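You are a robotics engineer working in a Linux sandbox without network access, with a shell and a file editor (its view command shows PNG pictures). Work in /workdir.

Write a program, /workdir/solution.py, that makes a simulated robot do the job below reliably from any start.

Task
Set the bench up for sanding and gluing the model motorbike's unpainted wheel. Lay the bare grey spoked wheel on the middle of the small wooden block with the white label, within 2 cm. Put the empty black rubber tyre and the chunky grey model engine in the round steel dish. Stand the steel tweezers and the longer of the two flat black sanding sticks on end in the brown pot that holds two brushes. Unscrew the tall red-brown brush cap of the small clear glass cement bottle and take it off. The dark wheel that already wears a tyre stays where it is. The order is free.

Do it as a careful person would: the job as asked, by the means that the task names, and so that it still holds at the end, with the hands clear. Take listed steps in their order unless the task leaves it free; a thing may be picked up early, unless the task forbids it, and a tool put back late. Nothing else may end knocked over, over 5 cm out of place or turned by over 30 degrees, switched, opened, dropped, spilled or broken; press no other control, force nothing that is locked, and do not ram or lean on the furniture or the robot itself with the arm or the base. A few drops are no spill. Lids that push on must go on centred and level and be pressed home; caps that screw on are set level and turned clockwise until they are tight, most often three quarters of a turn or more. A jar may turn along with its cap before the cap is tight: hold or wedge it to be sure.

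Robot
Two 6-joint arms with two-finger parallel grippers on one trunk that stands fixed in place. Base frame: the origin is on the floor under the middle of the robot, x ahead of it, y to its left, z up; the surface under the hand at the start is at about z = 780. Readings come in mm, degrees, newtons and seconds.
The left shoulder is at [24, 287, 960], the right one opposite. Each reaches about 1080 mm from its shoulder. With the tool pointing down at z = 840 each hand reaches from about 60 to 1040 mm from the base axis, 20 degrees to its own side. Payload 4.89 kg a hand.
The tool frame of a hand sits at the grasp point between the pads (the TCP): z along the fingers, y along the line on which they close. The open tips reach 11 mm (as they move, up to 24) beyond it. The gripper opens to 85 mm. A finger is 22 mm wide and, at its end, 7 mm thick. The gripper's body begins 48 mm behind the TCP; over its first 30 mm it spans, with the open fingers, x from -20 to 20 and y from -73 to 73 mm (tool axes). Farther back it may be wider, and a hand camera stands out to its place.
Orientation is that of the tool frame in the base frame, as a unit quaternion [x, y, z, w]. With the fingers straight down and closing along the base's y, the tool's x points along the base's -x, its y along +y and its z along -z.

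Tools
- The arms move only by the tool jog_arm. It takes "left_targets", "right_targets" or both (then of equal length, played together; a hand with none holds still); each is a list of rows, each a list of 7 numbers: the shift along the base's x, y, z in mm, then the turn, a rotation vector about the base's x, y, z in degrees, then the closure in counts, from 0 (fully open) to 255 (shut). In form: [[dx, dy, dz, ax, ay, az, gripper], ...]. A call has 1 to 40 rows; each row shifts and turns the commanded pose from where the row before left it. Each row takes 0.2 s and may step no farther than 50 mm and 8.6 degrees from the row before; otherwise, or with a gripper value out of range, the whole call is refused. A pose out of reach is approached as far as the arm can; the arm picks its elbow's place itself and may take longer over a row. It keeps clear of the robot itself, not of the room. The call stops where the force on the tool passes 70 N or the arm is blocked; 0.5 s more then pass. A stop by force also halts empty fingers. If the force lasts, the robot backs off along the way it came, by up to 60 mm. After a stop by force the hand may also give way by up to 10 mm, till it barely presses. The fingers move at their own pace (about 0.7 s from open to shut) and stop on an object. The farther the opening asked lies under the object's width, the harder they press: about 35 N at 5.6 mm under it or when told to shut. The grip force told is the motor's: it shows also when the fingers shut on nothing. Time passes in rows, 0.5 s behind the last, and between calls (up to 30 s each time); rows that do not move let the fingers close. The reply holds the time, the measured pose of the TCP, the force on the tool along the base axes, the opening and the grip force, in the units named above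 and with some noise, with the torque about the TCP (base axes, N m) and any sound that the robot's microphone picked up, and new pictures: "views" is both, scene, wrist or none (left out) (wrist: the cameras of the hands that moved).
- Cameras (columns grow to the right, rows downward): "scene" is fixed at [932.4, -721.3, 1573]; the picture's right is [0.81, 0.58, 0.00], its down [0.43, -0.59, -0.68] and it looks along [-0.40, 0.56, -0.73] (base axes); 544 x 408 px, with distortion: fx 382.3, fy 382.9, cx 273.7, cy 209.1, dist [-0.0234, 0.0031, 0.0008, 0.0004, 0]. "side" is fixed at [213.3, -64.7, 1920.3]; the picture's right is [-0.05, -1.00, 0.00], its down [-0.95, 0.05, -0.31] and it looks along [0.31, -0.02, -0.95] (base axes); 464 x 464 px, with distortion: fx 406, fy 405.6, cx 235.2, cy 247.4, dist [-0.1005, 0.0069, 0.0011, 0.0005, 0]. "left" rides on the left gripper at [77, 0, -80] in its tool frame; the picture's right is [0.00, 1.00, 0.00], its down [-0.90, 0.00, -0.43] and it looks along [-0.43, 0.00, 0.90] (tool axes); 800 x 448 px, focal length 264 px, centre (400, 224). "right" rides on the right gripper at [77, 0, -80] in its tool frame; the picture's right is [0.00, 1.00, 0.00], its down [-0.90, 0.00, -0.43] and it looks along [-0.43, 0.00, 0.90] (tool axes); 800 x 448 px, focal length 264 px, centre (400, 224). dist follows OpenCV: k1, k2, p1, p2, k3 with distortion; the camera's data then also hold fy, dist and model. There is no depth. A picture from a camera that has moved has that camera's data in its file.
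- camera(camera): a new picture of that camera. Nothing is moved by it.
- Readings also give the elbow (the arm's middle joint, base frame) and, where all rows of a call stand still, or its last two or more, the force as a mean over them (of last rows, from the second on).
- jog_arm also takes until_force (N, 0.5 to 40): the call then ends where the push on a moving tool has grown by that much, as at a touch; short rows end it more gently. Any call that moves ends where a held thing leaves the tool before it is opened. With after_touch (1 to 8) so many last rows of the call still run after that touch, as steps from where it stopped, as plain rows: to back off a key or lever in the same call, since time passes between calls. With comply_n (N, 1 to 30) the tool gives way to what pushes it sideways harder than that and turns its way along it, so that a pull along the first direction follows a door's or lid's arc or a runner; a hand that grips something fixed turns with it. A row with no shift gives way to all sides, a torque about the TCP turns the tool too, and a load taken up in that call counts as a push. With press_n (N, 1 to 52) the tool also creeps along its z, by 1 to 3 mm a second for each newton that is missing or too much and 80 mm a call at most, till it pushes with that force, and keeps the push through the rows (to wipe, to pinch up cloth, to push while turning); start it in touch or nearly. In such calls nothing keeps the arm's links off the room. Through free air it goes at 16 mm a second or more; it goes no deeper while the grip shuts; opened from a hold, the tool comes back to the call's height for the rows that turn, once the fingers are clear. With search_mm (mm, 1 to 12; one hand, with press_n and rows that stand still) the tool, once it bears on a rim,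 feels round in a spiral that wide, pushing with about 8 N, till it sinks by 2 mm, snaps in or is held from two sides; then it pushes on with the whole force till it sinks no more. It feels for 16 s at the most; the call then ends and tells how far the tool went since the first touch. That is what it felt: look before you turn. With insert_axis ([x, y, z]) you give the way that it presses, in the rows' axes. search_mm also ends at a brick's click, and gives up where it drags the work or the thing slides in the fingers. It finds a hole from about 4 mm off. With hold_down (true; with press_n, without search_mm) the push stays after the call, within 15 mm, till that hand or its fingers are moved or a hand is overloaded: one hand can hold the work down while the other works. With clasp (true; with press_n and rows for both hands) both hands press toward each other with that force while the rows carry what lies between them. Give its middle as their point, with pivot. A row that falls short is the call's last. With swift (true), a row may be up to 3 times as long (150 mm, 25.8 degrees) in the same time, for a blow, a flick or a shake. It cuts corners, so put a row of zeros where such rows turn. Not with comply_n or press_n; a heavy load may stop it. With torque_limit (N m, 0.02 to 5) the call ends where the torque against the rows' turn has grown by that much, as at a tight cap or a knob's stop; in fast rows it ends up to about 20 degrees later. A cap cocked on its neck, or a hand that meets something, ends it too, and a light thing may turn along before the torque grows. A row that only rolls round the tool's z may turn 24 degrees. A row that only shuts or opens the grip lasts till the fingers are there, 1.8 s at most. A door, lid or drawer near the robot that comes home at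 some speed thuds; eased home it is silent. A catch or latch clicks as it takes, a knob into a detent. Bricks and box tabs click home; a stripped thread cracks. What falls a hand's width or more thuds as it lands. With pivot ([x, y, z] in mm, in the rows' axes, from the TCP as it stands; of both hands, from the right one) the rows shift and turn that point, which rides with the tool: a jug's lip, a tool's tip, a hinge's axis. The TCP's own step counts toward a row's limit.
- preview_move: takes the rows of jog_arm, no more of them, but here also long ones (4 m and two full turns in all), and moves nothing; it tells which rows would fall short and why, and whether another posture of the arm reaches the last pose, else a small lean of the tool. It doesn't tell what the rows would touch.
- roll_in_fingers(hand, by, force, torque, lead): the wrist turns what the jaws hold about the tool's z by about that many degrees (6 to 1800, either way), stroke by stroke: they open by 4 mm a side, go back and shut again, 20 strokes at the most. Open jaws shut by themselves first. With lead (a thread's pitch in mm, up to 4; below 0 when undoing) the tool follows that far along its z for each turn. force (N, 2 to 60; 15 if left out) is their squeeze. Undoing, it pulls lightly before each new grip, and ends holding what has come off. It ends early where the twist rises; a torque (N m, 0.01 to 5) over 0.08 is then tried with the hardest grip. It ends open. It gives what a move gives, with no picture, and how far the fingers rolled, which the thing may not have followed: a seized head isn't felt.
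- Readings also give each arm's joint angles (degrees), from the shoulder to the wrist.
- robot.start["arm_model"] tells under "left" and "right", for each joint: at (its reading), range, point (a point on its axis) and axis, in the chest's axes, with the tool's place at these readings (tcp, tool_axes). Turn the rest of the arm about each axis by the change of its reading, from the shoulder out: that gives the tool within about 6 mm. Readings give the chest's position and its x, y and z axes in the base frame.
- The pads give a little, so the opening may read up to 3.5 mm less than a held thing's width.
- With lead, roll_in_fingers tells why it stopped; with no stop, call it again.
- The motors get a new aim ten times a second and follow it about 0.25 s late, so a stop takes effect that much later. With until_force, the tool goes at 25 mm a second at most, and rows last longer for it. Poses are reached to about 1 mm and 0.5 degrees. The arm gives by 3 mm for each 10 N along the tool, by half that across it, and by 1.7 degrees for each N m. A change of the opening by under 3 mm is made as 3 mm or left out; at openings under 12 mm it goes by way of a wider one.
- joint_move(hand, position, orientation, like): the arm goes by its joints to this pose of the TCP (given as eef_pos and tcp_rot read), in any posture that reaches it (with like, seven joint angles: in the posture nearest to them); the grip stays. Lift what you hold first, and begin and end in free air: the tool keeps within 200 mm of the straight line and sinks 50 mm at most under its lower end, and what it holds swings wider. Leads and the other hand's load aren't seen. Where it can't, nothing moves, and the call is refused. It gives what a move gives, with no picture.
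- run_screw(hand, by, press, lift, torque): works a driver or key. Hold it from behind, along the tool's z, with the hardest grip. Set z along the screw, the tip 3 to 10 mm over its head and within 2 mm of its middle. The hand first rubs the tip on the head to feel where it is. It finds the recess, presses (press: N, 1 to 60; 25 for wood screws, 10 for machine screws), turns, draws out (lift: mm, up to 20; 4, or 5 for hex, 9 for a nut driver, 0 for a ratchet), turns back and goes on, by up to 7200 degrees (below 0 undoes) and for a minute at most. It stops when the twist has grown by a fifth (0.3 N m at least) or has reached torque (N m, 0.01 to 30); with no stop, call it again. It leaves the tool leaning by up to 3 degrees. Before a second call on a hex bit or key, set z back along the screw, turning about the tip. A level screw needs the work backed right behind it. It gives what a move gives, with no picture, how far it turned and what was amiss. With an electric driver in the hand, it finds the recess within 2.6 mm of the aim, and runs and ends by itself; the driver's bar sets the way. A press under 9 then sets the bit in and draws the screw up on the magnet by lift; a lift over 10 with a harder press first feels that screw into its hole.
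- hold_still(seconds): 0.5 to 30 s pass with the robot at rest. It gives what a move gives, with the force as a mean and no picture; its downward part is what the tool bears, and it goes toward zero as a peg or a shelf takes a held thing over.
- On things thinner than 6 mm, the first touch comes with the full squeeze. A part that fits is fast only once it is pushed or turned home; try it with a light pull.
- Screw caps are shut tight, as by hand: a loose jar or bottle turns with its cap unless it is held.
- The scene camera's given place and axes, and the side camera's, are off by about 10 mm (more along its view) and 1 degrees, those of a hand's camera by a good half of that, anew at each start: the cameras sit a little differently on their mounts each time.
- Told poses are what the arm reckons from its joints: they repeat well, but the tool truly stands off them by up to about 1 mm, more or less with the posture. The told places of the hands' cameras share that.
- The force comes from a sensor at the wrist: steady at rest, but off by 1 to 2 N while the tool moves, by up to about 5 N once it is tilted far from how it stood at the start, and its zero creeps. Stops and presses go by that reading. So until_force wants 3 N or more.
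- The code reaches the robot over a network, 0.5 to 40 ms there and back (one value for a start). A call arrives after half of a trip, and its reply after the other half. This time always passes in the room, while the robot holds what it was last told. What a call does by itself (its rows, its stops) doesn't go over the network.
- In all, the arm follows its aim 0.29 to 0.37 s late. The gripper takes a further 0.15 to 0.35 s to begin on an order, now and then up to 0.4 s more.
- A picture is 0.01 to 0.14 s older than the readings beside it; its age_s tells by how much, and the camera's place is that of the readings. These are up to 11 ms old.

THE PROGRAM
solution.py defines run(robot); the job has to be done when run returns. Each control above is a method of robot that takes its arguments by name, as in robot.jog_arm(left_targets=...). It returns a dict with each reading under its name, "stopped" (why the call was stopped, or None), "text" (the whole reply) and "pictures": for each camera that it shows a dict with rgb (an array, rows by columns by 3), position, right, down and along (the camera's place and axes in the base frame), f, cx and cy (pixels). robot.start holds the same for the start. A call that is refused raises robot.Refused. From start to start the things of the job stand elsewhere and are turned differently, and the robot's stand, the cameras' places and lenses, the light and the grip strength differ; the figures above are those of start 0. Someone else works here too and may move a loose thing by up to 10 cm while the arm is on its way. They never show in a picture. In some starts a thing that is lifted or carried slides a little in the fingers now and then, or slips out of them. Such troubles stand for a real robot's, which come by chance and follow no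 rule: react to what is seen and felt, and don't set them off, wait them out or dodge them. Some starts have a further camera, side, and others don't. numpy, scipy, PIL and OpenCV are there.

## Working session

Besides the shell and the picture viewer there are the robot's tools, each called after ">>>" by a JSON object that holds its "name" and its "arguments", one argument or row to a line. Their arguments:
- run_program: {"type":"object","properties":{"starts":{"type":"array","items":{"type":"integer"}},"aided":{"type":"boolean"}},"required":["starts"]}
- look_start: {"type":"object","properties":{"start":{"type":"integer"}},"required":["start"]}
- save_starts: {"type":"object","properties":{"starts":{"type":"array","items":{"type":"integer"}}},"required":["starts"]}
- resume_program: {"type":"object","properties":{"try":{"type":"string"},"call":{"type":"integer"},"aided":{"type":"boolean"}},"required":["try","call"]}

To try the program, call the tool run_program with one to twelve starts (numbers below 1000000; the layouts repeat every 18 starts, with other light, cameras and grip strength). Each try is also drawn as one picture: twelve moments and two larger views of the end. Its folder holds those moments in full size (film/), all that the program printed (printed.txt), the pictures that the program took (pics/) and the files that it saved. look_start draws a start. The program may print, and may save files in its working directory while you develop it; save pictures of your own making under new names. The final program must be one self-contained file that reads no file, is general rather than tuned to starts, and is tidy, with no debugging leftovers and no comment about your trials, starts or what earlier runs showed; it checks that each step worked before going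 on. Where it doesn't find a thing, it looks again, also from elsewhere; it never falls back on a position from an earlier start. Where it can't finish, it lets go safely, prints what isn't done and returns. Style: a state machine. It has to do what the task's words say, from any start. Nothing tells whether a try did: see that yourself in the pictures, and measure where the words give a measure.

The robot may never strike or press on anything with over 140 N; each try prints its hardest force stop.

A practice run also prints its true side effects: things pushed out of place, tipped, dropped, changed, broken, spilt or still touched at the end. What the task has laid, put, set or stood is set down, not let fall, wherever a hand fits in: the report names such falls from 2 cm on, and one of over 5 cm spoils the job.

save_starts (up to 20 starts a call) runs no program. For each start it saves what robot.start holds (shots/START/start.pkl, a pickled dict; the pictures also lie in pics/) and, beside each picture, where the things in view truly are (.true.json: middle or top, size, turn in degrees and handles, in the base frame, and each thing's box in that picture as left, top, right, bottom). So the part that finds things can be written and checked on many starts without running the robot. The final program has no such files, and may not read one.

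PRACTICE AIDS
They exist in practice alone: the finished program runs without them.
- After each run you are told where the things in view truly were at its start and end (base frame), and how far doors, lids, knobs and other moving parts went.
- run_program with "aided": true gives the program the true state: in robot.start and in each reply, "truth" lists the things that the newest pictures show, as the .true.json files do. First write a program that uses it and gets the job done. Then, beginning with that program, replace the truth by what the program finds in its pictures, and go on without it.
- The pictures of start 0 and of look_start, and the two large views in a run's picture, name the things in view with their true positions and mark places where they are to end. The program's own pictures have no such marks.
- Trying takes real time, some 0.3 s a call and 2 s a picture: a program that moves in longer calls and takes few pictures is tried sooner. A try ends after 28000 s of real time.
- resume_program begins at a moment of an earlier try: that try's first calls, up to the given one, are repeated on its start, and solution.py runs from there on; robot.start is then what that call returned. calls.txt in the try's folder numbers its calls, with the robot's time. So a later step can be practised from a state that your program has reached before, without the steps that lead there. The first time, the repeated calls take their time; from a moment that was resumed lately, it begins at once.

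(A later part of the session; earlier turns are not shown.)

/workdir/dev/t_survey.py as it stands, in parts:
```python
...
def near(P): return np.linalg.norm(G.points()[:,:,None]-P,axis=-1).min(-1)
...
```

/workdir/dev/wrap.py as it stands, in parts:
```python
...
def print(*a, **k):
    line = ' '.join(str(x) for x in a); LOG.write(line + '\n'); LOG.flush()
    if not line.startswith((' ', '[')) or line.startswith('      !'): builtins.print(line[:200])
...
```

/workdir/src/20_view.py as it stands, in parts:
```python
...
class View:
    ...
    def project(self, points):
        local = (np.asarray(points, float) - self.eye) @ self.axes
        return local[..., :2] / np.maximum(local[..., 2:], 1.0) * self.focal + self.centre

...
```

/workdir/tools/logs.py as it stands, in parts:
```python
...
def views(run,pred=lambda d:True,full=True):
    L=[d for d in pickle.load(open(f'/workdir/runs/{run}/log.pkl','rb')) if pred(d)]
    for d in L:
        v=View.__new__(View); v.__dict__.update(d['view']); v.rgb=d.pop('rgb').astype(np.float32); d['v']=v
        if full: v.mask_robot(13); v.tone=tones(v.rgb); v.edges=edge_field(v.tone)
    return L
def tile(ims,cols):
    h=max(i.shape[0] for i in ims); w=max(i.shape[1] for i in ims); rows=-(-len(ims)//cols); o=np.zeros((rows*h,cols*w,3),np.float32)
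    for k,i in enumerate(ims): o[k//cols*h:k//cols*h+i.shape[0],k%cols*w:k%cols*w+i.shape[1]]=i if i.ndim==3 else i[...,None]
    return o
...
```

```bash
cd /workdir && cat src/40_bench.py && sed -n 260,330p runs/035_start113/log.txt | cut -c1-200
```

```text
# ---------------------------------------------------------------------------- knowing the bench

# Poses of the left hand from which the bench is surveyed; the right hand mirrors them.
SURVEY = np.array([(470, 350, 1020, 20, -20), (340, 170, 1020, -20, -15), (480, 60, 1020, -40, 0), (540, 280, 1020, -90, -25),
                   (640, 220, 1020, -90, -25), (740, 210, 1010, -115, -25), (800, 130, 985, -80, -10), (640, 120, 1000, -60, -20),
                   (770, 20, 980, -15, 10), (730, 110, 990, 35, -5), (800, 60, 985, 80, -10), (560, 180, 1000, 50, 0)], float)
LAMP_SURVEY = np.array([(640, 120, 1090, 30, 85), (600, 220, 1100, 30, 85), (480, 300, 1090, 30, 85)], float)
SURVEY_GRID = Grid(200.0, -600.0, 450, 600, 2.0)
MOST_LOOKS = 14         # close looks after which the search for a thing starts afresh
UNSEEN = BENCH + 60     # how high things are taken to stand where no picture tells
BLOCK_TOP, DISH_FLOOR, POT_FLOOR = 16.0, 14.0, 9.0                      # heights over their feet
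LEDGES = {BLOCK: (BLOCK_TOP,), DISH: (DISH_FLOOR, 41.0), POT: (85.0,)}  # on which a stray thing may come to lie


def find_lamp(views):
    """The middle of the lamp's head, just behind the brightest patch that all views agree on; or None."""
    places = np.moveaxis(np.mgrid[600:1000:6, 340:800:6, 1100:1240:6], 0, -1).astype(float)
    glow = []
    for view in views:
        light = view.rgb.mean(2)
        stand_out = (cv2.GaussianBlur(light, (0, 0), 10) - cv2.GaussianBlur(light, (0, 0), 35)) * view.free
        glow.append(pick(stand_out, view.project(places).reshape(len(places), -1, 2)).reshape(places.shape[:-1]))
    glow = np.min(glow, 0)
    return places[glow > 0.85 * glow.max()].mean(0) + [-12, 15, 15] if glow.max() > 25 else None


class Bench:
    """Where the things are, and the looking that finds it out."""

    def __init__(self, rig):
        self.rig = rig
        self.heights = np.full((BENCH_GRID.rows, BENCH_GRID.cols), UNSEEN)
        self.leads = {shape: [] for shape in SHAPES}    # places where a thing may be
        self.spots = {}                                 # where each thing was last seen
        self.doubted = {}                               # where a glance last failed to confirm a thing
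        self.handled = set()                            # things that have been touched, and so may have fallen
        self.sought = set()                             # things that have not been plain to see
        self.origins = {}                               # where each thing was first lifted from
        self.first_views, self.cover = [], None         # the bench as it was found, and how well each cell was seen
        self.placed = {}                                # for each cargo that has been set down, the side of its goal
        self.scan = None                                # the latest close look
        self.twist = 0.0                                # the turn of the hand that close looks prefer

    @staticmethod
    def under(place, radius):
        return np.linalg.norm(BENCH_GRID.points() - place[:2], axis=-1) < radius

    def footprint(self, shape):
        """The cells under a thing and just around it."""
        return np.any([self.under(self.spots[shape].point(x, y, 0), radius + 7) for x, y, radius, _ in shape.body], 0)

    def shape_relief(self, without=None, leeway=0.0):
        """Gives the rig the measured heights, less some leeway, with the known things on them, less one that is to be taken."""
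        height = np.maximum(self.heights - leeway, np.minimum(self.heights, MAT))
        if without:
            cells = self.footprint(without)
            height[cells] = np.minimum(height[cells], self.spots[without].at[2])
        cylinders = [(spot.point(x, y, top), radius + 1) for shape, spot in self.spots.items() if shape is not without
                     for x, y, radius, top in shape.body]
        for cargo, side in self.placed.items():
            out, radius, top = cargo.heap
            cylinders.append((self.spots[cargo.goal].at + out * heading(side) + [0, 0, top], radius))
        for top, radius in cylinders:
            cells = self.under(top, radius)
            height[cells] = np.maximum(height[cells], top[2])
        self.rig.relief = Relief(height)

    def remove(self, shape):
        """Forgets a thing's place once it has been lifted from there."""
        cells, place = self.footprint(shape), self.spots.pop(shape).at
        self.heights[cells] = np.minimum(self.heights[cells], place[2])
        self.leads[shape] = []
        self.origins.setdefault(shape, place)
        self.shape_relief()

    def measure(self, scan):
        measured = scan.heights()
        top = ndimage.maximum_filter(np.where(scan.litter(), np.fmax(measured, MAT) + 2.5, np.nan_to_num(measured)), 2)
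        seen = np.pad(ndimage.binary_erosion(~np.isnan(measured), iterations=3)[1:-1, 1:-1], 1)
        known = scan.grid.sample(seen.astype(float), BENCH_GRID.points()) > 0.99
        self.heights[known] = scan.grid.sample(top, BENCH_GRID.points())[known]

    def credit(self, shape, spot):
        """The score of a sighting. Once a thing has been lifted, what lay elsewhere from the start is something else."""
        score = spot.score + shape.least - spot.look.least if SURVEY_GRID.holds(spot.at) else 0.0
        if shape not in self.origins or spot.distance(self.origins[shape]) < 60:
            return score
        before = fit(self.first_views, spot.look, spot, spot.at[2] + np.array([-1, 1]), (1.0, 0.4)).score
        return score - max(before - 0.15, 0) if BENCH_GRID.sample(self.cover, spot.at) > 0.8 else 0.0

    def sightings(self, scan, shape):
        """The likeliest spots of a thing in a scan, the best first. One that has been handled may lie on others."""
        found = scan.find(shape, MAT - 1, 4, 8)
        if shape in self.handled:
            fallen = FALLEN.get(shape, [])
            found += [spot for look in fallen for spot in scan.find(look, MAT - 1, 4, 4)]
            found += [spot for look in [shape, *fallen] for spot in scan.find(look, MAT + 8, 5, 2)]
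            for goal, ledges in LEDGES.items():
                foot = self.spots[goal].at
                near = Scan(scan.views, Grid.around(foot, 143.5, 1.5))
                for ledge, look in itertools.product(ledges if scan.grid.holds(foot) else [], fallen or [shape]):
                    found += [spot for spot in near.find(look, foot[2] + ledge, 4, 2) if spot.distance(foot) < 70]
        return best_first(replace(spot, score=self.credit(shape, spot)) for spot in found)

    def views_from(self, arm, poses):
        """Pictures from those of some poses that a hand can get to."""
        views = []
        self.rig.park(self.rig.other(arm))
        for pose in poses:
            with suppress(NoWay):
                self.rig.travel(arm, pose)
                views.append(self.rig.look(arm))
        return views

    def survey_with(self, arm, aside):
        """Views of one side of the bench. They also tell how the camera sits, and more are taken till they agree."""
        views = []
        for shift in aside + np.array([0, -30, 30]):
            views += self.views_from(arm, (SURVEY + [0, shift, 0, shift / 2, 0]) * [1, -arm.inward, 1, -arm.inward, 1])
            mount = adjust(views, np.zeros(6), (1, 6))
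            if mount is not None:
                self.rig.mounts.setdefault(arm.name, mount)
                for view in views:
                    view.mask_robot(13)
                break
        return views

    def survey(self, shapes, aside=0.0):
        """Looks over the whole bench with both hands, and notes where the given things may be."""
        rig = self.rig
        views = self.survey_with(rig.left, aside)
        if rig.lamp is LAMP_CORNER:
            upward = self.views_from(rig.left, LAMP_SURVEY)
            lamp = find_lamp(upward) if len(upward) > 1 else None
            rig.lamp = LAMP_CORNER if lamp is None else lamp
        scan = Scan(views + self.survey_with(rig.right, aside), SURVEY_GRID)
        self.measure(scan)
        if not self.first_views:
            self.first_views, self.cover = scan.views, sum(view.weight(BENCH_GRID, MAT) for view in scan.views)
        for shape in shapes:
            self.leads[shape] = self.sightings(scan, shape)
            if shape not in self.handled:
                self.spots[shape] = self.leads[shape][0]
        self.shape_relief()

    def search(self, shape, aside):
        """Surveys the bench anew for a lost thing. From now on a faint sighting will do, if there is no better one."""
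        glimpses = self.glimpsed(shape)
        self.survey([shape], aside)
        self.leads[shape] += [replace(spot, close=False) for spot in glimpses]
        self.sought.add(shape)

    def glimpsed(self, shape):
        """The places where a close look has shown something faintly like a thing."""
        return [lead for lead in self.leads[shape] if lead.close and lead.score >= shape.faint]

    def viewpoints(self, point):
        """A hand, and four poses around a point from which it sees the point well; the best choices first."""
        rig = self.rig
        first, second = sorted((rig.left, rig.right), key=lambda arm: np.linalg.norm(arm.pose[:2] - point[:2]) - 2000 * len(arm.load))
        bother = {first: 0, second: 200 if len(first.load) else 22}
        options = itertools.product(bother, (190, 230, 160, 280), (0, -15, 15, -30, -42), range(-180, 181, 20))
        for arm, height, tilt, turn in sorted(options, key=lambda o: bother[o[0]] + abs(o[1] - 190) / 2 + abs(o[2]) + abs(o[3] - self.twist) / 5):
            yaw, back = bearing(point[:2] - arm.base[:2]) + turn, height * np.tan(np.radians(tilt + 13))
            eyes = [point + [0, 0, height] - heading(yaw) * (back + a) + heading(yaw + 90) * b for a, b in ((50, 0), (0, 70), (-50, 0), (0, -70))]
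            poses = np.array([pose_with(eye, CAMERA_IN_TOOL, yaw, tilt) for eye in eyes])
            if rig.gaps(arm, poses, other_pose=rig.other(arm).rest).min() > CLEAR + 2:
                yield arm, poses

    def inspect(self, point):
        """Looks closely at a point from all sides, and tells whether that could be done."""
        for arm, poses in itertools.islice(self.viewpoints(point), 3):
            views = self.views_from(arm, poses)
            if len(views) > 2:
                self.scan = Scan(views, Grid.around(point, 161.5, 1.5))
                self.measure(self.scan)
                self.shape_relief()
                return True
        return False

    def explore(self, place):
        """Looks closely at the ground around a place, wherever no picture has told its height yet."""
        wanted = self.under(place, 150)
        for _ in range(3):
            wanted &= self.heights == UNSEEN
            if wanted.sum() < 40:
                return
            urgency = ndimage.gaussian_filter(wanted / (1 + np.linalg.norm(BENCH_GRID.points() - place[:2], axis=-1)), 4)
            point = np.r_[BENCH_GRID.place(*np.unravel_index(np.argmax(urgency), urgency.shape)), MAT]
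            wanted &= ~self.under(point, 50)
            self.inspect(point)

    def suspect(self, shape, place):
        """Notes that a thing was near a place, but may have been moved or have rolled away from it."""
        place = np.array([*place[:2], MAT])
        around = [Spot(place + 130 * heading(angle), 0.0, shape.least) for angle in range(0, 360, 90)]
        others = [Spot(lead.at, lead.turn, min(lead.score, shape.least - 0.01)) for lead in self.leads[shape] if lead.distance(place) > 140]
        self.leads[shape] = [Spot(place, 0.0, 1.0), *around, *others]

    def locate(self, shape):
        """Follows up the leads of a thing until one that has been seen closely beats all others."""
        least, visited = shape.faint if shape in self.sought else shape.least, []
        while True:
            leads = best_first(lead for lead in self.leads[shape] if BENCH_GRID.sample(self.cover, lead.at) > 0.5)
            seen = [lead for lead in leads if lead.close]
            hints = [lead for lead in leads if not lead.close and lead.score >= shape.least - 0.15
                     and len(visited) < MOST_LOOKS and all(lead.distance(place) > 60 for place in visited)]
            self.leads[shape] = seen + hints
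            if seen and seen[0].score >= max(least, hints[0].score + 0.06 if hints else 0):
                self.spots[shape] = seen[0]
                self.shape_relief()
                return seen[0]
            if not hints:
                raise Lost(shape)
            visited.append(hints[0].at)
            if self.inspect(hints[0].point(0, 0, shape.height * 0.8)):
                self.note(shape, hints[0].at)

    def note(self, shape, centre):
        """Takes what the latest close look shows of a thing in place of the leads near its centre."""
        found = self.sightings(self.scan, shape)
        for spot in found:
            spot.close = spot.distance(centre) < 60
        kept = [lead for lead in self.leads[shape] if lead.distance(centre) > 90 or lead.close]
        self.leads[shape] = kept + [spot for spot in found if spot.score >= shape.faint - 0.03]

    def confirm(self, arm, shape, hover):
        """Takes a hand to where it sees a thing from near a hover pose, and insists that the thing has stayed put."""
        rig, spot = self.rig, self.spots[shape]
        look = spot.look
        point, yaw, tilt = spot.point(0, 0, shape.height), hover[3], np.clip(hover[4], -35, 20)
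        eye = point + 115 * ([0, 0, 1] - heading(yaw) * np.tan(np.radians(min(tilt + 22, 25))))
        sights = [rig.above(arm, pose) for pose in (pose_with(eye, CAMERA_IN_TOOL, yaw, tilt), raised(hover, 30), hover)]
        rig.travel(arm, sights[np.argmax(rig.gaps(arm, sights)[0] > 2)])
        view = rig.look(arm)
        seen = fit([view], look, spot, spot.at[2] + np.array([-1.5, 1.5]), (0.5, 0.4))
        plain, visible = (values[0, :look.wanted] for values in showing([view], look, seen.pose))
        stayed = seen.distance(spot.at) < 6.5 and plain.sum() / (np.sum(visible / (visible + 0.1)) + 0.5) > look.least - 0.05
        found_again = shape in self.doubted and self.doubted[shape].distance(spot.at) < 4
        if not stayed and not found_again:
            self.doubted[shape] = spot
            self.suspect(shape, spot.at)
            raise Moved(f"the {shape.name} is no longer where it was")

    def has_arrived(self, cargo, scan):
        """Tells from a close look at its goal whether a thing is in its place. What seems to lie aside gets a look of its own."""
        shape, goal = cargo.shape, self.spots[cargo.goal]
        seen = self.sightings(scan, shape)[0]
        if seen.score >= shape.least and seen.distance(goal.at) > 60 and self.inspect(seen.at):
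            seen = next((spot for spot in self.sightings(self.scan, shape) if spot.distance(seen.at) < 60), replace(seen, score=0.0))
        if cargo.in_place(seen, goal, scan.views):
            return True
        self.suspect(shape, (seen if seen.score >= shape.least else goal).at)
        self.placed.pop(cargo, None)
        return False

    def revisit(self, shape):
        """Looks closely at a thing once more."""
        self.suspect(shape, self.spots[shape].at)
        return self.locate(shape)
[505 t660 r1391] recover:tweezers
[507 t663 r1394] start:tweezers
      located brush pot [ 406.9 -105.6  779. ] -107 s 0.53 err [-1.1  0.4] turn -3
      look tweezers at [677.1  76.8]: [807.  77.]0.48 [677. 207.]0.48 [547.  77.]0.48 [677. -53.]0.48 [693. 289.]0.42 [888. 200.]0.39 [904. 108.]0.38 [678.  75.]0.54cF [678.  76.]0.43cF
      located tweezers [677.7  75.4 782.6] 101 s 0.54 err [-1.3 -1.9] turn -0
      grasp right [685.9  32.6 810.9 -79.1 -30. ]
[519 t670 r1418] approach:tweezers
[527 t691 r1447] take:tweezers
      feel 9.5 at [684.5  33.6 808.5 -78.6 -30.2]
      squeeze 0.0 35.4
new: the fingers did not shut on the tweezers
[530 t696 r1454] recover:tweezers
[532 t698 r1458] start:tweezers
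      located brush pot [ 406.9 -105.6  779. ] -107 s 0.53 err [-1.1  0.4] turn -3
      look tweezers at [677.7  75.4]: [808.  75.]0.48 [678. 205.]0.48 [548.  75.]0.48 [678. -55.]0.48 [693. 289.]0.42 [888. 200.]0.39 [904. 108.]0.38 [676.  78.]0.59cF [675.  78.]0.54cF [590. 175.]0.3
      located tweezers [676.2  77.7 782.6] 102 s 0.59 err [-3.7 -0.7] turn 0
      grasp left [685.9  32.2 810.  -78.  -40. ]
[544 t707 r1483] approach:tweezers
[552 t730 r1511] take:tweezers
      feel 10.2 at [685.8  32.5 808.5 -78.1 -40. ]
      squeeze 0.0 35.0
new: the fingers did not shut on the tweezers
[555 t735 r1516] recover:tweezers
[557 t737 r1519] start:tweezers
      located brush pot [ 406.9 -105.6  779. ] -107 s 0.53 err [-1.1  0.4] turn -3
      look tweezers at [676.2  77.7]: [806.  78.]0.48 [676. 208.]0.48 [546.  78.]0.48 [676. -52.]0.48 [693. 289.]0.42 [888. 200.]0.39 [904. 108.]0.38 [678.  77.]0.57cF [677.  79.]0.51cF [592. 174.]0.3
      located tweezers [678.2  76.7 782. ] 101 s 0.57 err [-0.7 -0.6] turn -0
      grasp right [686.1  36.1 810.3 -79.1 -20. ]
[569 t746 r1543] approach:tweezers
[577 t767 r1571] take:tweezers
      feel 10.2 at [685.   35.  808.7 -79.1 -19.9]
      ~580 steel tweezers [677.  77. 783.] -> [681.  79. 783.] yaw 101.0->102.0
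      squeeze 0.0 34.8
new: the fingers did not shut on the tweezers
[580 t772 r1578] recover:tweezers
      ~581 steel tweezers [681.  79. 783.] -> [685.  80. 784.] yaw 102.0->104.0
[582 t774 r1583] start:tweezers
      located brush pot [ 406.9 -105.6  779. ] -107 s 0.53 err [-1.1  0.4] turn -3
      look tweezers at [678.2  76.7]: [808.  77.]0.48 [678. 207.]0.48 [548.  77.]0.48 [678. -53.]0.48 [693. 289.]0.42 [888. 200.]0.39 [904. 108.]0.38 [683.  80.]0.55cF [683.  80.]0.44cF
      located tweezers [683.3  79.9 783.2] 104 s 0.55 err [-3.6 -0.6] turn -0
      grasp left [693.8  37.6 811.5 -76.1 -30. ]
[594 t785 r1613] approach:tweezers
[602 t811 r1645] take:tweezers
      feel 9.6 at [694.   36.1 809.3 -76.1 -30.2]
      squeeze 0.0 35.0
new: the fingers did not shut on the tweezers
[605 t816 r1650] recover:tweezers
[607 t818 r1653] start:tweezers
      located brush pot [ 406.9 -105.6  779. ] -107 s 0.53 err [-1.1  0.4] turn -3
      look tweezers at [683.3  79.9]: [813.  80.]0.48 [683. 210.]0.48 [553.  80.]0.48 [683. -50.]0.48 [693. 289.]0.42 [888. 200.]0.39 [904. 108.]0.38 [685.  80.]0.56cF [685.  81.]0.48cF [602. 176.]0.3
      located tweezers [685.1  79.9 782. ] 103 s 0.56 err [-0.9 -0.6] turn -0
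      grasp right [695.4  34.5 809.4 -77.2 -40. ]
[619 t825 r1675] approach:tweezers
[627 t846 r1701] take:tweezers
      feel 9.7 at [696.4  34.  807.4 -77.3 -40.1]
      ~630 steel tweezers [684.  80. 783.] -> [687.  81. 783.] yaw 103.0->105.0
      squeeze 0.0 35.1
new: the fingers did not shut on the tweezers
[630 t851 r1707] recover:tweezers
      ~631 steel tweezers [687.  81. 783.] -> [695.  83. 787.] yaw 105.0->97.0
      ~632 steel tweezers [695.  83. 787.] -> [693.  83. 783.] yaw 97.0->100.0
[632 t853 r1710] start:tweezers
      located brush pot [ 406.9 -105.6  779. ] -107 s 0.53 err [-1.1  0.4] turn -3
      look tweezers at [685.1  79.9]: [815.  80.]0.48 [685. 210.]0.48 [555.  80.]0.48 [685. -50.]0.48 [693. 289.]0.42 [888. 200.]0.39 [904. 108.]0.38 [691.  83.]0.63cF [690.  84.]0.57cF [589. 175.]0.3
      located tweezers [691.   82.8 783.2] 99 s 0.63 err [-3.9 -0.5] turn -1
      grasp left [697.8  42.  811.5 -80.5 -20. ]
[644 t862 r1734] approach:tweezers
[652 t881 r1758] take:tweezers
      feel 9.5 at [698.3  42.  809.3 -80.9 -19.8]
      squeeze 0.0 35.1
new: the fingers did not shut on the tweezers
```

```bash
cd /workdir && grep -n "TWEEZERS\|def tweez" -A6 src/25_find.py | head -90; ls runs/035_start113 runs/035_start110; ls runs/035_start113/pics | wc -l
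```

```text
110:TWEEZERS = Shape("tweezers", [(x, 0, 8, 8) for x in range(-48, 49, 12)],
111-                 flanks((-52, 0.4, 6.2), (-42, 0.9, 6.6), (-10, 2.6, 7.7), (20, 4.2, 8.2), (42, 5.4, 6.8), (51, 5.9, 6))
112-                 + step(LIGHTER, sides(104, (0.6, 6.3), 5, (-42, 0, 42)), (14, -4), (0, 0)), turns=range(0, 360, 3),
113-                 blank=sides(104, (0.6, 6.8), 5, (55, 66)) + edge((-66, 0, 6), (-55, 0, 6)) + edge((30, 0, 5), (55, 0, 5))
114-                 + edge((55, 0, 3), (70, 0, 3)) + flanks((-42, 7.1, 0), (0, 9.5, 0))
115-                 + step(YELLOWER, flanks((-42, 0, 1), (42, 0, 1)), (16, 0), (-16, 0))
116-                 + step(YELLOWER, sides(104, (0.4, 6), 4.5, (-42, 42)), (0, 0), (14, -4))
--
118:FLAT_TWEEZERS = Shape("tweezers", TWEEZERS.body,
119-                      flanks((-51, 3.2, 2), (-40, 3.5, 3), (-15, 4.1, 5.5), (10, 4.6, 8), (25, 3.9, 9.4), (38, 2.3, 10.6), (48, 0.9, 11.6))
120-                      + edge((-52, 2, 2), (-52, -2, 2)) + edge((4, 2, 7.4), (4, -2, 7.4)) + edge((14, 2, 8.4), (14, -2, 8.4)),
121-                      turns=range(0, 360, 3),
122-                      blank=flanks((-66, 3, 2), (-56, 3, 2)) + flanks((46, 4.6, 11), (62, 4.6, 11)) + edge((-45, 0, 2.5), (-12, 0, 5.8)), least=0.4)
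123-STICK = Shape("sanding stick", [(x, 0, 12, 4) for x in range(-56, 57, 14)],
124-              sides(134, (10.8, 10.8), 4.5, (-66, -54, -18, 18, 54, 66))
--
136:SHAPES = (WHEEL, TYRE, ENGINE, TWEEZERS, STICK, BOTTLE, BLOCK, DISH, POT)
137:FALLEN = {TWEEZERS: [FLAT_TWEEZERS]}        # how things look once they have been knocked over
138-
139-
140-@dataclass
141-class Spot:
142-    """Where a thing is: the middle of its foot, its turn, and how well the pictures bear that out."""
143-    at: np.ndarray
runs/035_start110:
calls.txt
film
film.png
log.pkl
log.txt
pics
printed.txt
replies.txt
solution.py

runs/035_start113:
calls.txt
film
film.png
log.pkl
log.txt
pics
printed.txt
replies.txt
solution.py
426
```

```bash
cd /workdir && ls runs/035_start113/pics | tail -30; grep -n "tweezers" runs/035_start113/printed.txt | tail -3 | cut -c1-300; cat src/30_rig.py | sed -n 100,207p
```

```text
893_left.json
893_left.png
896_left.json
896_left.png
900_left.json
900_left.png
917_left.json
917_left.png
920_left.json
920_left.png
923_left.json
923_left.png
926_left.json
926_left.png
930_left.json
930_left.png
941_left.json
941_left.png
944_left.json
944_left.png
947_left.json
947_left.png
956_left.json
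956_left.png
959_left.json
959_left.png
962_left.json
962_left.png
965_left.json
965_left.png
27:new: the fingers did not shut on the tweezers
28:new: the fingers did not shut on the tweezers
33:Not done: the wheel is not at the wooden block; the engine is not at the steel dish; the tyre is not at the steel dish; the tweezers is not at the brush pot; the cap is not off the bottle
        detours = [None] + [(x, y * arm.inward) for x, y in ((560, -150), (480, 50), (620, -350), (680, 0))]
        for detour, level in itertools.product(detours if columns[1][0] > 0 else [], (0, 10, 20, 35, 50, 75, 110, 150, 200, 260)):
            level += min(end[2] for end in ends)
            corners = [raised(end, np.clip(level, end[2], ceiling) - end[2]) for end, ceiling in zip(ends, ceilings)] + [ends[1]]
            if detour:
                middle = (corners[0] + corners[1]) / 2
                corners.insert(1, np.array([*detour, max(level, middle[2]), middle[3], 0.0]))
            legs = [between(a, b, 15, 6) for a, b in zip([start] + corners, corners)]
            gaps = self.gaps(arm, np.vstack(legs))
            if gaps[0].min() >= margin and gaps[1:, len(legs[0]) - 1:-len(legs[-1])].min() >= CLEAR:
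                yield corners

    def above(self, arm, pose, least=0.0):
        """The lowest pose over the given one at which the hand and its load are clear of the bench."""
        poses = np.array([raised(pose, by) for by in np.arange(least, 200, 5)])
        return poses[np.argmax(self.gaps(arm, poses)[1:].min(0) >= CLEAR)]

    @staticmethod
    def rows(arm, poses):
        """The rows that take a hand through poses, as an argument of jog_arm."""
        closure = int(round(255 * (1 - arm.opening / FULL_OPEN)))
        places, axes = np.vstack([arm.pose, poses])[:, :3], np.concatenate([[arm.axes], tool_axes(poses)])
        turns = Rotation.from_matrix(axes[1:] @ axes[:-1].transpose(0, 2, 1)).as_rotvec(degrees=True)
        return {arm.name + "_targets": [[*row, closure] for row in np.hstack([np.diff(places, axis=0), turns]).round(4).tolist()]}

    def follow(self, arm, poses, opening=None, **options):
        """Plays one row for each pose. Returns why the move stopped, or None."""
        arm.opening = arm.opening if opening is None else float(np.clip(opening, 0, FULL_OPEN))
        for first in range(0, len(poses), 40):
            part = np.array(poses[first:first + 40], float)
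            self.reply = self.robot.jog_arm(**self.rows(arm, part), **options)
            arm.pose, arm.axes = part[-1], tool_axes(part[-1])
            if self.reply["stopped"] or np.linalg.norm(self.reading(arm, "eef_pos") - arm.pose[:3]) > 12 or "out of reach" in self.reply["text"]:
                arm.adopt(self.reply)
                return self.reply["stopped"] or "the arm fell short"
        return None

    def move(self, arm, corners, step=45.0):
        """Moves through corner poses and insists on arriving."""
        corners = [arm.pose] + list(corners)
        poses = []
        for a, b in zip(corners, corners[1:]):
            if np.abs(b - a).max() > 0.01:
                leg = between(a, b, step)
                poses += [*leg, b] if len(leg) > 1 else [b]
        why = self.follow(arm, poses + [corners[-1]])
        if why:
            raise Setback(f"the {arm.name} hand was stopped: {why}")

    def travel(self, arm, goal):
        """Goes to a pose by the first clear way that the robot itself expects to manage."""
        by_rest = (out + back for back in itertools.islice(self.routes(arm, arm.rest, goal), 3)
                   for out in itertools.islice(self.routes(arm, arm.pose, arm.rest), 3))
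        for corners in itertools.chain(itertools.islice(self.routes(arm, arm.pose, goal), 15), by_rest):
            poses = np.vstack([between(a, b, 120, 25) for a, b in zip([arm.pose] + corners, corners)])
            if "fall short" not in self.robot.preview_move(**self.rows(arm, poses[:40]))["text"]:
                return self.move(arm, corners, 30.0 if len(arm.load) else 45.0)
        raise NoWay(f"there is no clear way for the {arm.name} hand")

    def rise(self, arm):
        """Takes a hand straight up until it is clear of the bench."""
        self.move(arm, [self.above(arm, arm.pose)], 15)

    def park(self, arm):
        """Takes a hand out to its own side, clear of the work."""
        if np.abs(arm.pose - arm.rest).max() > 5:
            self.travel(arm, arm.rest)

    def feel(self, arm, goal, force=4.0):
        """Creeps towards a pose until something resists. Returns the distance left, or None if nothing did."""
        why = self.follow(arm, [*between(arm.pose, goal, 4.0), goal], until_force=force)
        if why and "as was asked" not in why:
            raise Setback(f"the {arm.name} hand was stopped: {why}")
        return float(np.linalg.norm(arm.pose[:3] - goal[:3])) if why else None

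    def grip(self, arm, opening):
        """Drives the fingers and returns the opening that they come to."""
        self.follow(arm, [arm.pose], opening)
        return float(self.reading(arm, "opening"))

    def gripping(self, arm, widths):
        """Whether the fingers press on something between two widths."""
        return widths[0] <= self.reading(arm, "opening") <= widths[1] and self.reading(arm, "grip_force") > 2.5

    def holding(self, arm, widths):
        """Whether a hand that has lifted a thing still has it."""
        return len(arm.load) > 0 and self.gripping(arm, widths)

    def let_go(self, arm, wider, back=45.0):
        """Opens the fingers and draws them back."""
        self.grip(arm, self.reading(arm, "opening") + wider)
        arm.load = NO_LOAD
        self.move(arm, [drawn_back(arm.pose, back)], 10)

    def put_down(self, arm):
        """Lowers what a hand holds until it rests on whatever is under it, and lets it go."""
        self.feel(arm, raised(arm.pose, BENCH - arm.pose[2]), 3.5)
        self.let_go(arm, 12)

    def look(self, arm):
        picture = self.robot.camera(camera=arm.name)["pictures"][arm.name]
        pose, opening = arm.measured(self.reply), float(self.reading(arm, "opening"))
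        hulls = [pose[:3] + hull @ tool_axes(pose).T for hull in finger_hulls(opening)]
        balls = []
        for each in (arm, self.other(arm)):
            _, centres, radii = each.posture(each.pose)
            balls.append(np.column_stack([centres[0], radii * 1.15]))
        return View(picture, arm.name, hulls, np.vstack([balls[0][len(hand_balls(0)):], balls[1]]), self.mounts.get(arm.name))
```

```bash
cd /workdir && grep -n "SCATTER\|located tweez\|squeeze\|new:\|seen" runs/035_start110/log.txt | cut -c1-200 | head -70; cat src/10_arm.py | sed -n 1,60p
```

```text
16:      located tweezers [775.  107.1 782. ] -175 s 0.74 err [0.1 2.1] turn 1
21:      squeeze 3.5 29.4
26:      SCATTER at [369.9  59.5 889.9  27.    6.9]
32:      located tweezers [349.9  61.7 780.5] -165 s 0.72 err [ 0.4 -2.3] turn 0
35:      located tweezers [349.9  61.7 780.5] -165 s 0.72 err [ 0.4 -2.3] turn 0
41:      squeeze 6.6 28.7
45:      SCATTER at [ 814.8 -102.5  878.3 -187.6  -28.6]
51:      located tweezers [ 851.9 -126.8  786. ] 172 s 0.69 err [-0.5 -3.8] turn 1
54:      located tweezers [ 851.9 -126.8  786. ] 172 s 0.69 err [-0.5 -3.8] turn 1
59:new: a finger came down on something beside the tweezers
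64:      located tweezers [ 852.7 -125.2  785.4] 172 s 0.66 err [ 0.4 -2.2] turn 1
69:new: a finger came down on something beside the tweezers
74:      located tweezers [ 852.9 -125.6  784.1] 172 s 0.68 err [ 0.6 -2.6] turn 1
79:      squeeze 6.6 28.1
84:      SCATTER at [783.  210.3 839.  186.2 -29.3]
90:      located tweezers [819.1 204.5 779.6] -171 s 0.68 err [-0.5 -5.5] turn -1
93:      located tweezers [819.1 204.5 779.6] -171 s 0.68 err [-0.5 -5.5] turn -1
98:      squeeze 2.8 28.7
102:      SCATTER at [730.4 -85.5 884.8 178.2  -6.1]
116:find_fallen: the tweezers is not to be seen
123:start: the tweezers is not to be seen
130:start: the tweezers is not to be seen
137:start: the tweezers is not to be seen
144:start: the tweezers is not to be seen
154:      squeeze 21.7 18.1
160:      SCATTER at [ 717.5  -43.5  930.9 -171.5   -2.5]
179:      squeeze 21.7 18.6
183:      SCATTER at [740.6  63.8 887.3 150.9 -24.7]
197:      squeeze 21.7 18.6


# ---------------------------------------------------------------------------- geometry and arms

CAMERA_IN_TOOL = np.array([77.0, 0.0, -80.0])
FULL_OPEN = 85.0
NO_LOAD = np.zeros((0, 4))


def heading(angle):
    """Level unit vectors in the given directions."""
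    a = np.radians(angle)
    return np.stack([np.cos(a), np.sin(a), np.zeros_like(a)], -1)


def bearing(vector):
    return float(np.degrees(np.arctan2(vector[1], vector[0])))


def wrap(angle, period=360.0):
    return (angle + period / 2) % period - period / 2


def tool_axes(poses):
    """Rotation matrices (columns: the tool's x, y, z) of hand poses."""
    poses = np.asarray(poses, float)
    ahead, tilt = heading(poses[..., 3]), np.radians(poses[..., 4])[..., None]
    up = np.array([0.0, 0.0, 1.0])
    return np.stack([-ahead * np.cos(tilt) - up * np.sin(tilt), heading(poses[..., 3] + 90),
                     ahead * np.sin(tilt) - up * np.cos(tilt)], -1)


def pose_with(point, in_tool, yaw, tilt):
    """The hand pose that brings a point given in the tool frame to a place in the room."""
    axes = tool_axes([0, 0, 0, yaw, tilt])
    return np.array([*(np.asarray(point, float) - axes @ np.asarray(in_tool, float)), yaw, tilt])


def raised(pose, by):
    return np.asarray(pose, float) + [0, 0, by, 0, 0]


def drawn_back(pose, by):
    """A pose moved back along its fingers."""
    return pose - np.r_[by * tool_axes(pose)[:, 2], 0, 0]


def between(start, goal, step=45.0, turn=8.0):
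    """Poses from start (left out) to goal, one for each row of a move."""
    change = np.asarray(goal, float) - start
    count = int(np.ceil(max(np.linalg.norm(change[:3]) / step, np.hypot(*change[3:]) / turn, 1)))
    return start + change * (np.arange(1, count + 1) / count)[:, None]


def tip_reach(opening):
    """How far the fingertips stand beyond the TCP; the linkage swings them out as they shut."""
    return 57.0 * np.sqrt(1 - (opening / 114.0 - 0.087) ** 2) - 32.5


def hand_balls(opening):
```

```bash
cd /workdir && sed -n 100,146p runs/035_start110/log.txt | cut -c1-330; cat tools/logs.py | head -50
```

```text
      ~269 steel tweezers [820. 206. 803.] -> [761. -86. 845.] yaw -167.0->-178.0
      ~270 steel tweezers [761. -86. 845.] -> [ 742. -121.  787.] yaw -178.0->-176.0
      SCATTER at [730.4 -85.5 884.8 178.2  -6.1]
carry: injected
[270 t359 r643] recover:tweezers
[272 t360 r645] find_fallen:tweezers
      located brush pot [ 406.9 -197.1  779. ] -1 s 0.54 err [0.9 0.9] turn 4
      look tweezers at [758.8 -86.4]: [889. -86.]0.48 [759.  44.]0.48 [629. -86.]0.48 [ 759. -216.]0.48
      look tweezers at [888.8 -86.4]: [759.  44.]0.48 [629. -86.]0.48 [ 759. -216.]0.48 [1026.   -1.]0.38F [1025.   -1.]0.38F [1024.   -2.]0.36F
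      look tweezers at [758.8  43.6]: [629. -86.]0.48 [ 759. -216.]0.48 [1026.   -1.]0.38F [1025.   -1.]0.38F [1024.   -2.]0.36F [902. 141.]0.41
      look tweezers at [628.8 -86.4]: [ 759. -216.]0.48 [902. 141.]0.41 [1026.   -1.]0.38F [1025.   -1.]0.38F [1024.   -2.]0.36F [ 745. -116.]0.37F
      look tweezers at [ 758.8 -216.4]: [902. 141.]0.41 [1026.   -1.]0.38F [1025.   -1.]0.38F [1024.   -2.]0.36F [ 744. -124.]0.43 [ 874. -130.]0.42 [ 774. -327.]0.35
      look tweezers at [902.1 141. ]: [1026.   -1.]0.38F [1025.   -1.]0.38F [1024.   -2.]0.36F [ 774. -327.]0.35
      look tweezers at [1026.1   -0.7]: [ 774. -327.]0.35 [ 994. -170.]0.36 [ 993. -170.]0.35
      look tweezers at [ 993.5 -169.8]: [ 774. -327.]0.35 [ 919. -120.]0.36F
      look tweezers at [ 774.2 -327.4]: [ 776. -319.]0.37c
find_fallen: the tweezers is not to be seen
[384 t493 r873] recover:tweezers
[384 t493 r873] survey:tweezers
      lamp [ 788.8  618.8 1164.8] true [790.0, 618.0, 1173.0] mounts {'left': array([-0.5,  0.3,  0.1,  4.3,  8.3, -4.7]), 'right': array([ 0.6, -0.2, -0.1,  2.6, -1.1,  8.6])}
      tweezers: [949. 204.]0.28 [786. -30.]0.26 [954. 204.]0.26 [801. -29.]0.25 [801. -29.]0.24 [450. 357.]0.21 [741. 388.]0.19 [ 788. -178.]0.17 [ 825. -476.]0.16 [445. 351.]0.15 [ 778. -255.]0.15 [ 782. -382.]0.15 [ 796. -423.]0.15 [ 786. -397.]0.14 [ 811. -454.]0.14 [738. 388.]0.14 [736. 386.]0.13 err [207.5 323.2] turn -1
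[460 t570 r1039] start:tweezers
      located brush pot [ 406.9 -197.1  779. ] -1 s 0.54 err [0.9 0.9] turn 4
start: the tweezers is not to be seen
[460 t570 r1039] recover:tweezers
[460 t570 r1039] survey:tweezers
      lamp [ 788.8  618.8 1164.8] true [790.0, 618.0, 1173.0] mounts {'left': array([-0.5,  0.3,  0.1,  4.3,  8.3, -4.7]), 'right': array([ 0.6, -0.2, -0.1,  2.6, -1.1,  8.6])}
      tweezers: [955. 204.]0.27 [950. 204.]0.26 [786. -30.]0.26 [801. -29.]0.25 [801. -29.]0.25 [451. 357.]0.20 [741. 388.]0.17 [ 788. -177.]0.16 [ 833. -487.]0.16 [ 796. -422.]0.16 [511. 430.]0.14 [ 811. -453.]0.14 [ 782. -383.]0.14 [445. 351.]0.13 [ 778. -256.]0.12 [737. 386.]0.10 [738. 389.]0.09 [ 854. -512.]0.00 err [212.7 3
[536 t669 r1213] start:tweezers
      located brush pot [ 406.9 -197.1  779. ] -1 s 0.54 err [0.9 0.9] turn 4
start: the tweezers is not to be seen
[536 t669 r1213] recover:tweezers
[536 t669 r1213] survey:tweezers
      lamp [ 788.8  618.8 1164.8] true [790.0, 618.0, 1173.0] mounts {'left': array([-0.5,  0.3,  0.1,  4.3,  8.3, -4.7]), 'right': array([ 0.6, -0.2, -0.1,  2.6, -1.1,  8.6])}
      tweezers: [914. 168.]0.28 [955. 204.]0.28 [950. 204.]0.28 [984. 172.]0.27 [800. -29.]0.25 [800. -28.]0.25 [981. 110.]0.20 [ 788. -177.]0.17 [ 828. -480.]0.16 [ 815. -461.]0.16 [511. 429.]0.15 [445. 350.]0.14 [ 788. -401.]0.14 [ 796. -423.]0.13 [738. 389.]0.11 [737. 387.]0.09 [ 862. -518.]0.00 err [172.  287.4] turn -66
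[612 t769 r1401] start:tweezers
      located brush pot [ 406.9 -197.1  779. ] -1 s 0.54 err [0.9 0.9] turn 4
start: the tweezers is not to be seen
[612 t769 r1401] recover:tweezers
[612 t769 r1401] survey:tweezers
      lamp [ 788.8  618.8 1164.8] true [790.0, 618.0, 1173.0] mounts {'left': array([-0.5,  0.3,  0.1,  4.3,  8.3, -4.7]), 'right': array([ 0.6, -0.2, -0.1,  2.6, -1.1,  8.6])}
      tweezers: [955. 204.]0.27 [951. 204.]0.27 [800. -29.]0.25 [984. 172.]0.25 [801. -29.]0.25 [ 788. -176.]0.19 [468. 448.]0.16 [ 831. -484.]0.15 [ 789. -405.]0.14 [ 795. -422.]0.14 [741. 388.]0.14 [ 812. -455.]0.14 [445. 350.]0.13 [743. 432.]0.13 [738. 386.]0.12 [738. 387.]0.11 [ 882. -536.]0.00 err [213.1 323. ] turn -3
[688 t869 r1580] start:tweezers
      located brush pot [ 406.9 -197.1  779. ] -1 s 0.54 err [0.9 0.9] turn 4
start: the tweezers is not to be seen
[688 t869 r1580] give_up:tweezers
[692 t902 r1606] start:sanding stick
import sys; sys.path.insert(0,'/workdir/tools')
from data import *
def views(run,pred=lambda d:True,full=True):
    L=[d for d in pickle.load(open(f'/workdir/runs/{run}/log.pkl','rb')) if pred(d)]
    for d in L:
        v=View.__new__(View); v.__dict__.update(d['view']); v.rgb=d.pop('rgb').astype(np.float32); d['v']=v
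        if full: v.mask_robot(13); v.tone=tones(v.rgb); v.edges=edge_field(v.tone)
    return L
def tile(ims,cols):
    h=max(i.shape[0] for i in ims); w=max(i.shape[1] for i in ims); rows=-(-len(ims)//cols); o=np.zeros((rows*h,cols*w,3),np.float32)
    for k,i in enumerate(ims): o[k//cols*h:k//cols*h+i.shape[0],k%cols*w:k%cols*w+i.shape[1]]=i if i.ndim==3 else i[...,None]
    return o
def dot(im,u,c=(255,0,0),r=2):
    for p in np.reshape(u,(-1,2)): cv2.circle(im,(int(round(p[0])),int(round(p[1]))),r,c,-1)
```

```bash
cd /workdir && cat > dev/v_near.py <<'EOF'
import sys; sys.path.insert(0,'/workdir/tools')
from logs import *
run=sys.argv[1]; P=np.array(list(map(float,sys.argv[2:5]))); lo,hi=int(sys.argv[5]),int(sys.argv[6])
L=views(run,lambda d: lo<=d['n']<=hi,full=False)
ims=[]
for d in L:
    v=d['v']; u=v.project(P[None])[0]
    if 60<u[0]<740 and 50<u[1]<400:
        x,y=int(u[0]),int(u[1]); im=cv2.copyMakeBorder(v.rgb,100,100,100,100,cv2.BORDER_CONSTANT)[y+100-75:y+100+75,x+100-100:x+100+100]
        im=cv2.resize(im,None,fx=2.2,fy=2.2,interpolation=cv2.INTER_CUBIC); cv2.putText(im,str(d['n']),(4,16),0,0.5,(255,255,0)); ims.append(im)
from PIL import Image
Image.fromarray(np.clip(tile(ims[:9],3),0,255).astype(np.uint8)).save('/workdir/view/near.png'); print(len(ims))
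EOF
timeout 200 python3 dev/v_near.py 035_start110 742 -121 787 272 290 && cp view/near.png view/near110.png; timeout 200 python3 dev/v_near.py 035_start113 676 77 783 413 500
```

```text
Traceback (most recent call last):
  File "/workdir/dev/v_near.py", line 4, in <module>
    L=views(run,lambda d: lo<=d['n']<=hi,full=False)
  File "/workdir/tools/logs.py", line 4, in views
    L=[d for d in pickle.load(open(f'/workdir/runs/{run}/log.pkl','rb')) if pred(d)]
                                                                            ~~~~^^^
  File "/workdir/dev/v_near.py", line 4, in <lambda>
    L=views(run,lambda d: lo<=d['n']<=hi,full=False)
                              ~^^^^^
KeyError: 'n'
Traceback (most recent call last):
  File "/workdir/dev/v_near.py", line 4, in <module>
    L=views(run,lambda d: lo<=d['n']<=hi,full=False)
  File "/workdir/tools/logs.py", line 4, in views
    L=[d for d in pickle.load(open(f'/workdir/runs/{run}/log.pkl','rb')) if pred(d)]
                                                                            ~~~~^^^
  File "/workdir/dev/v_near.py", line 4, in <lambda>
    L=views(run,lambda d: lo<=d['n']<=hi,full=False)
                              ~^^^^^
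KeyError: 'n'
```

```bash
cd /workdir && grep -n "views.append" -B3 -A3 dev/wrap.py
```

```text
55-    P = Proxy(robot); t0 = time.time()
56-    def keep(rig, v, arm):
57-        d = {k: x for k, x in vars(v).items() if k not in ('tone', 'ink', 'edges', 'grain', 'free', 'rgb')}
58:        P.views.append(dict(view=d, rgb=v.rgb, call=P.n, tag=P.tag, pose=arm.pose.copy(), load=arm.load.copy(), opening=float(rig.reading(arm, 'opening')), truth=dict(P.T))); v.log = d
59-    patch(Rig, 'look', keep)
60-    patch(View, 'remount', lambda v, *a: hasattr(v, 'log') and v.log.update(eye=v.eye, axes=v.axes))
61-    patch(Rig, 'feel', lambda rig, out, arm, *a: print(f"      feel {out if out is None else round(out, 1)} at {arm.pose}"))
```

```bash
cd /workdir && sed -i "s/d\['n'\]/d['call']/g" dev/v_near.py; timeout 200 python3 dev/v_near.py 035_start110 742 -121 787 272 290 && cp view/near.png view/near110.png; timeout 200 python3 dev/v_near.py 035_start113 676 77 783 413 500
```

```text
5
22
```

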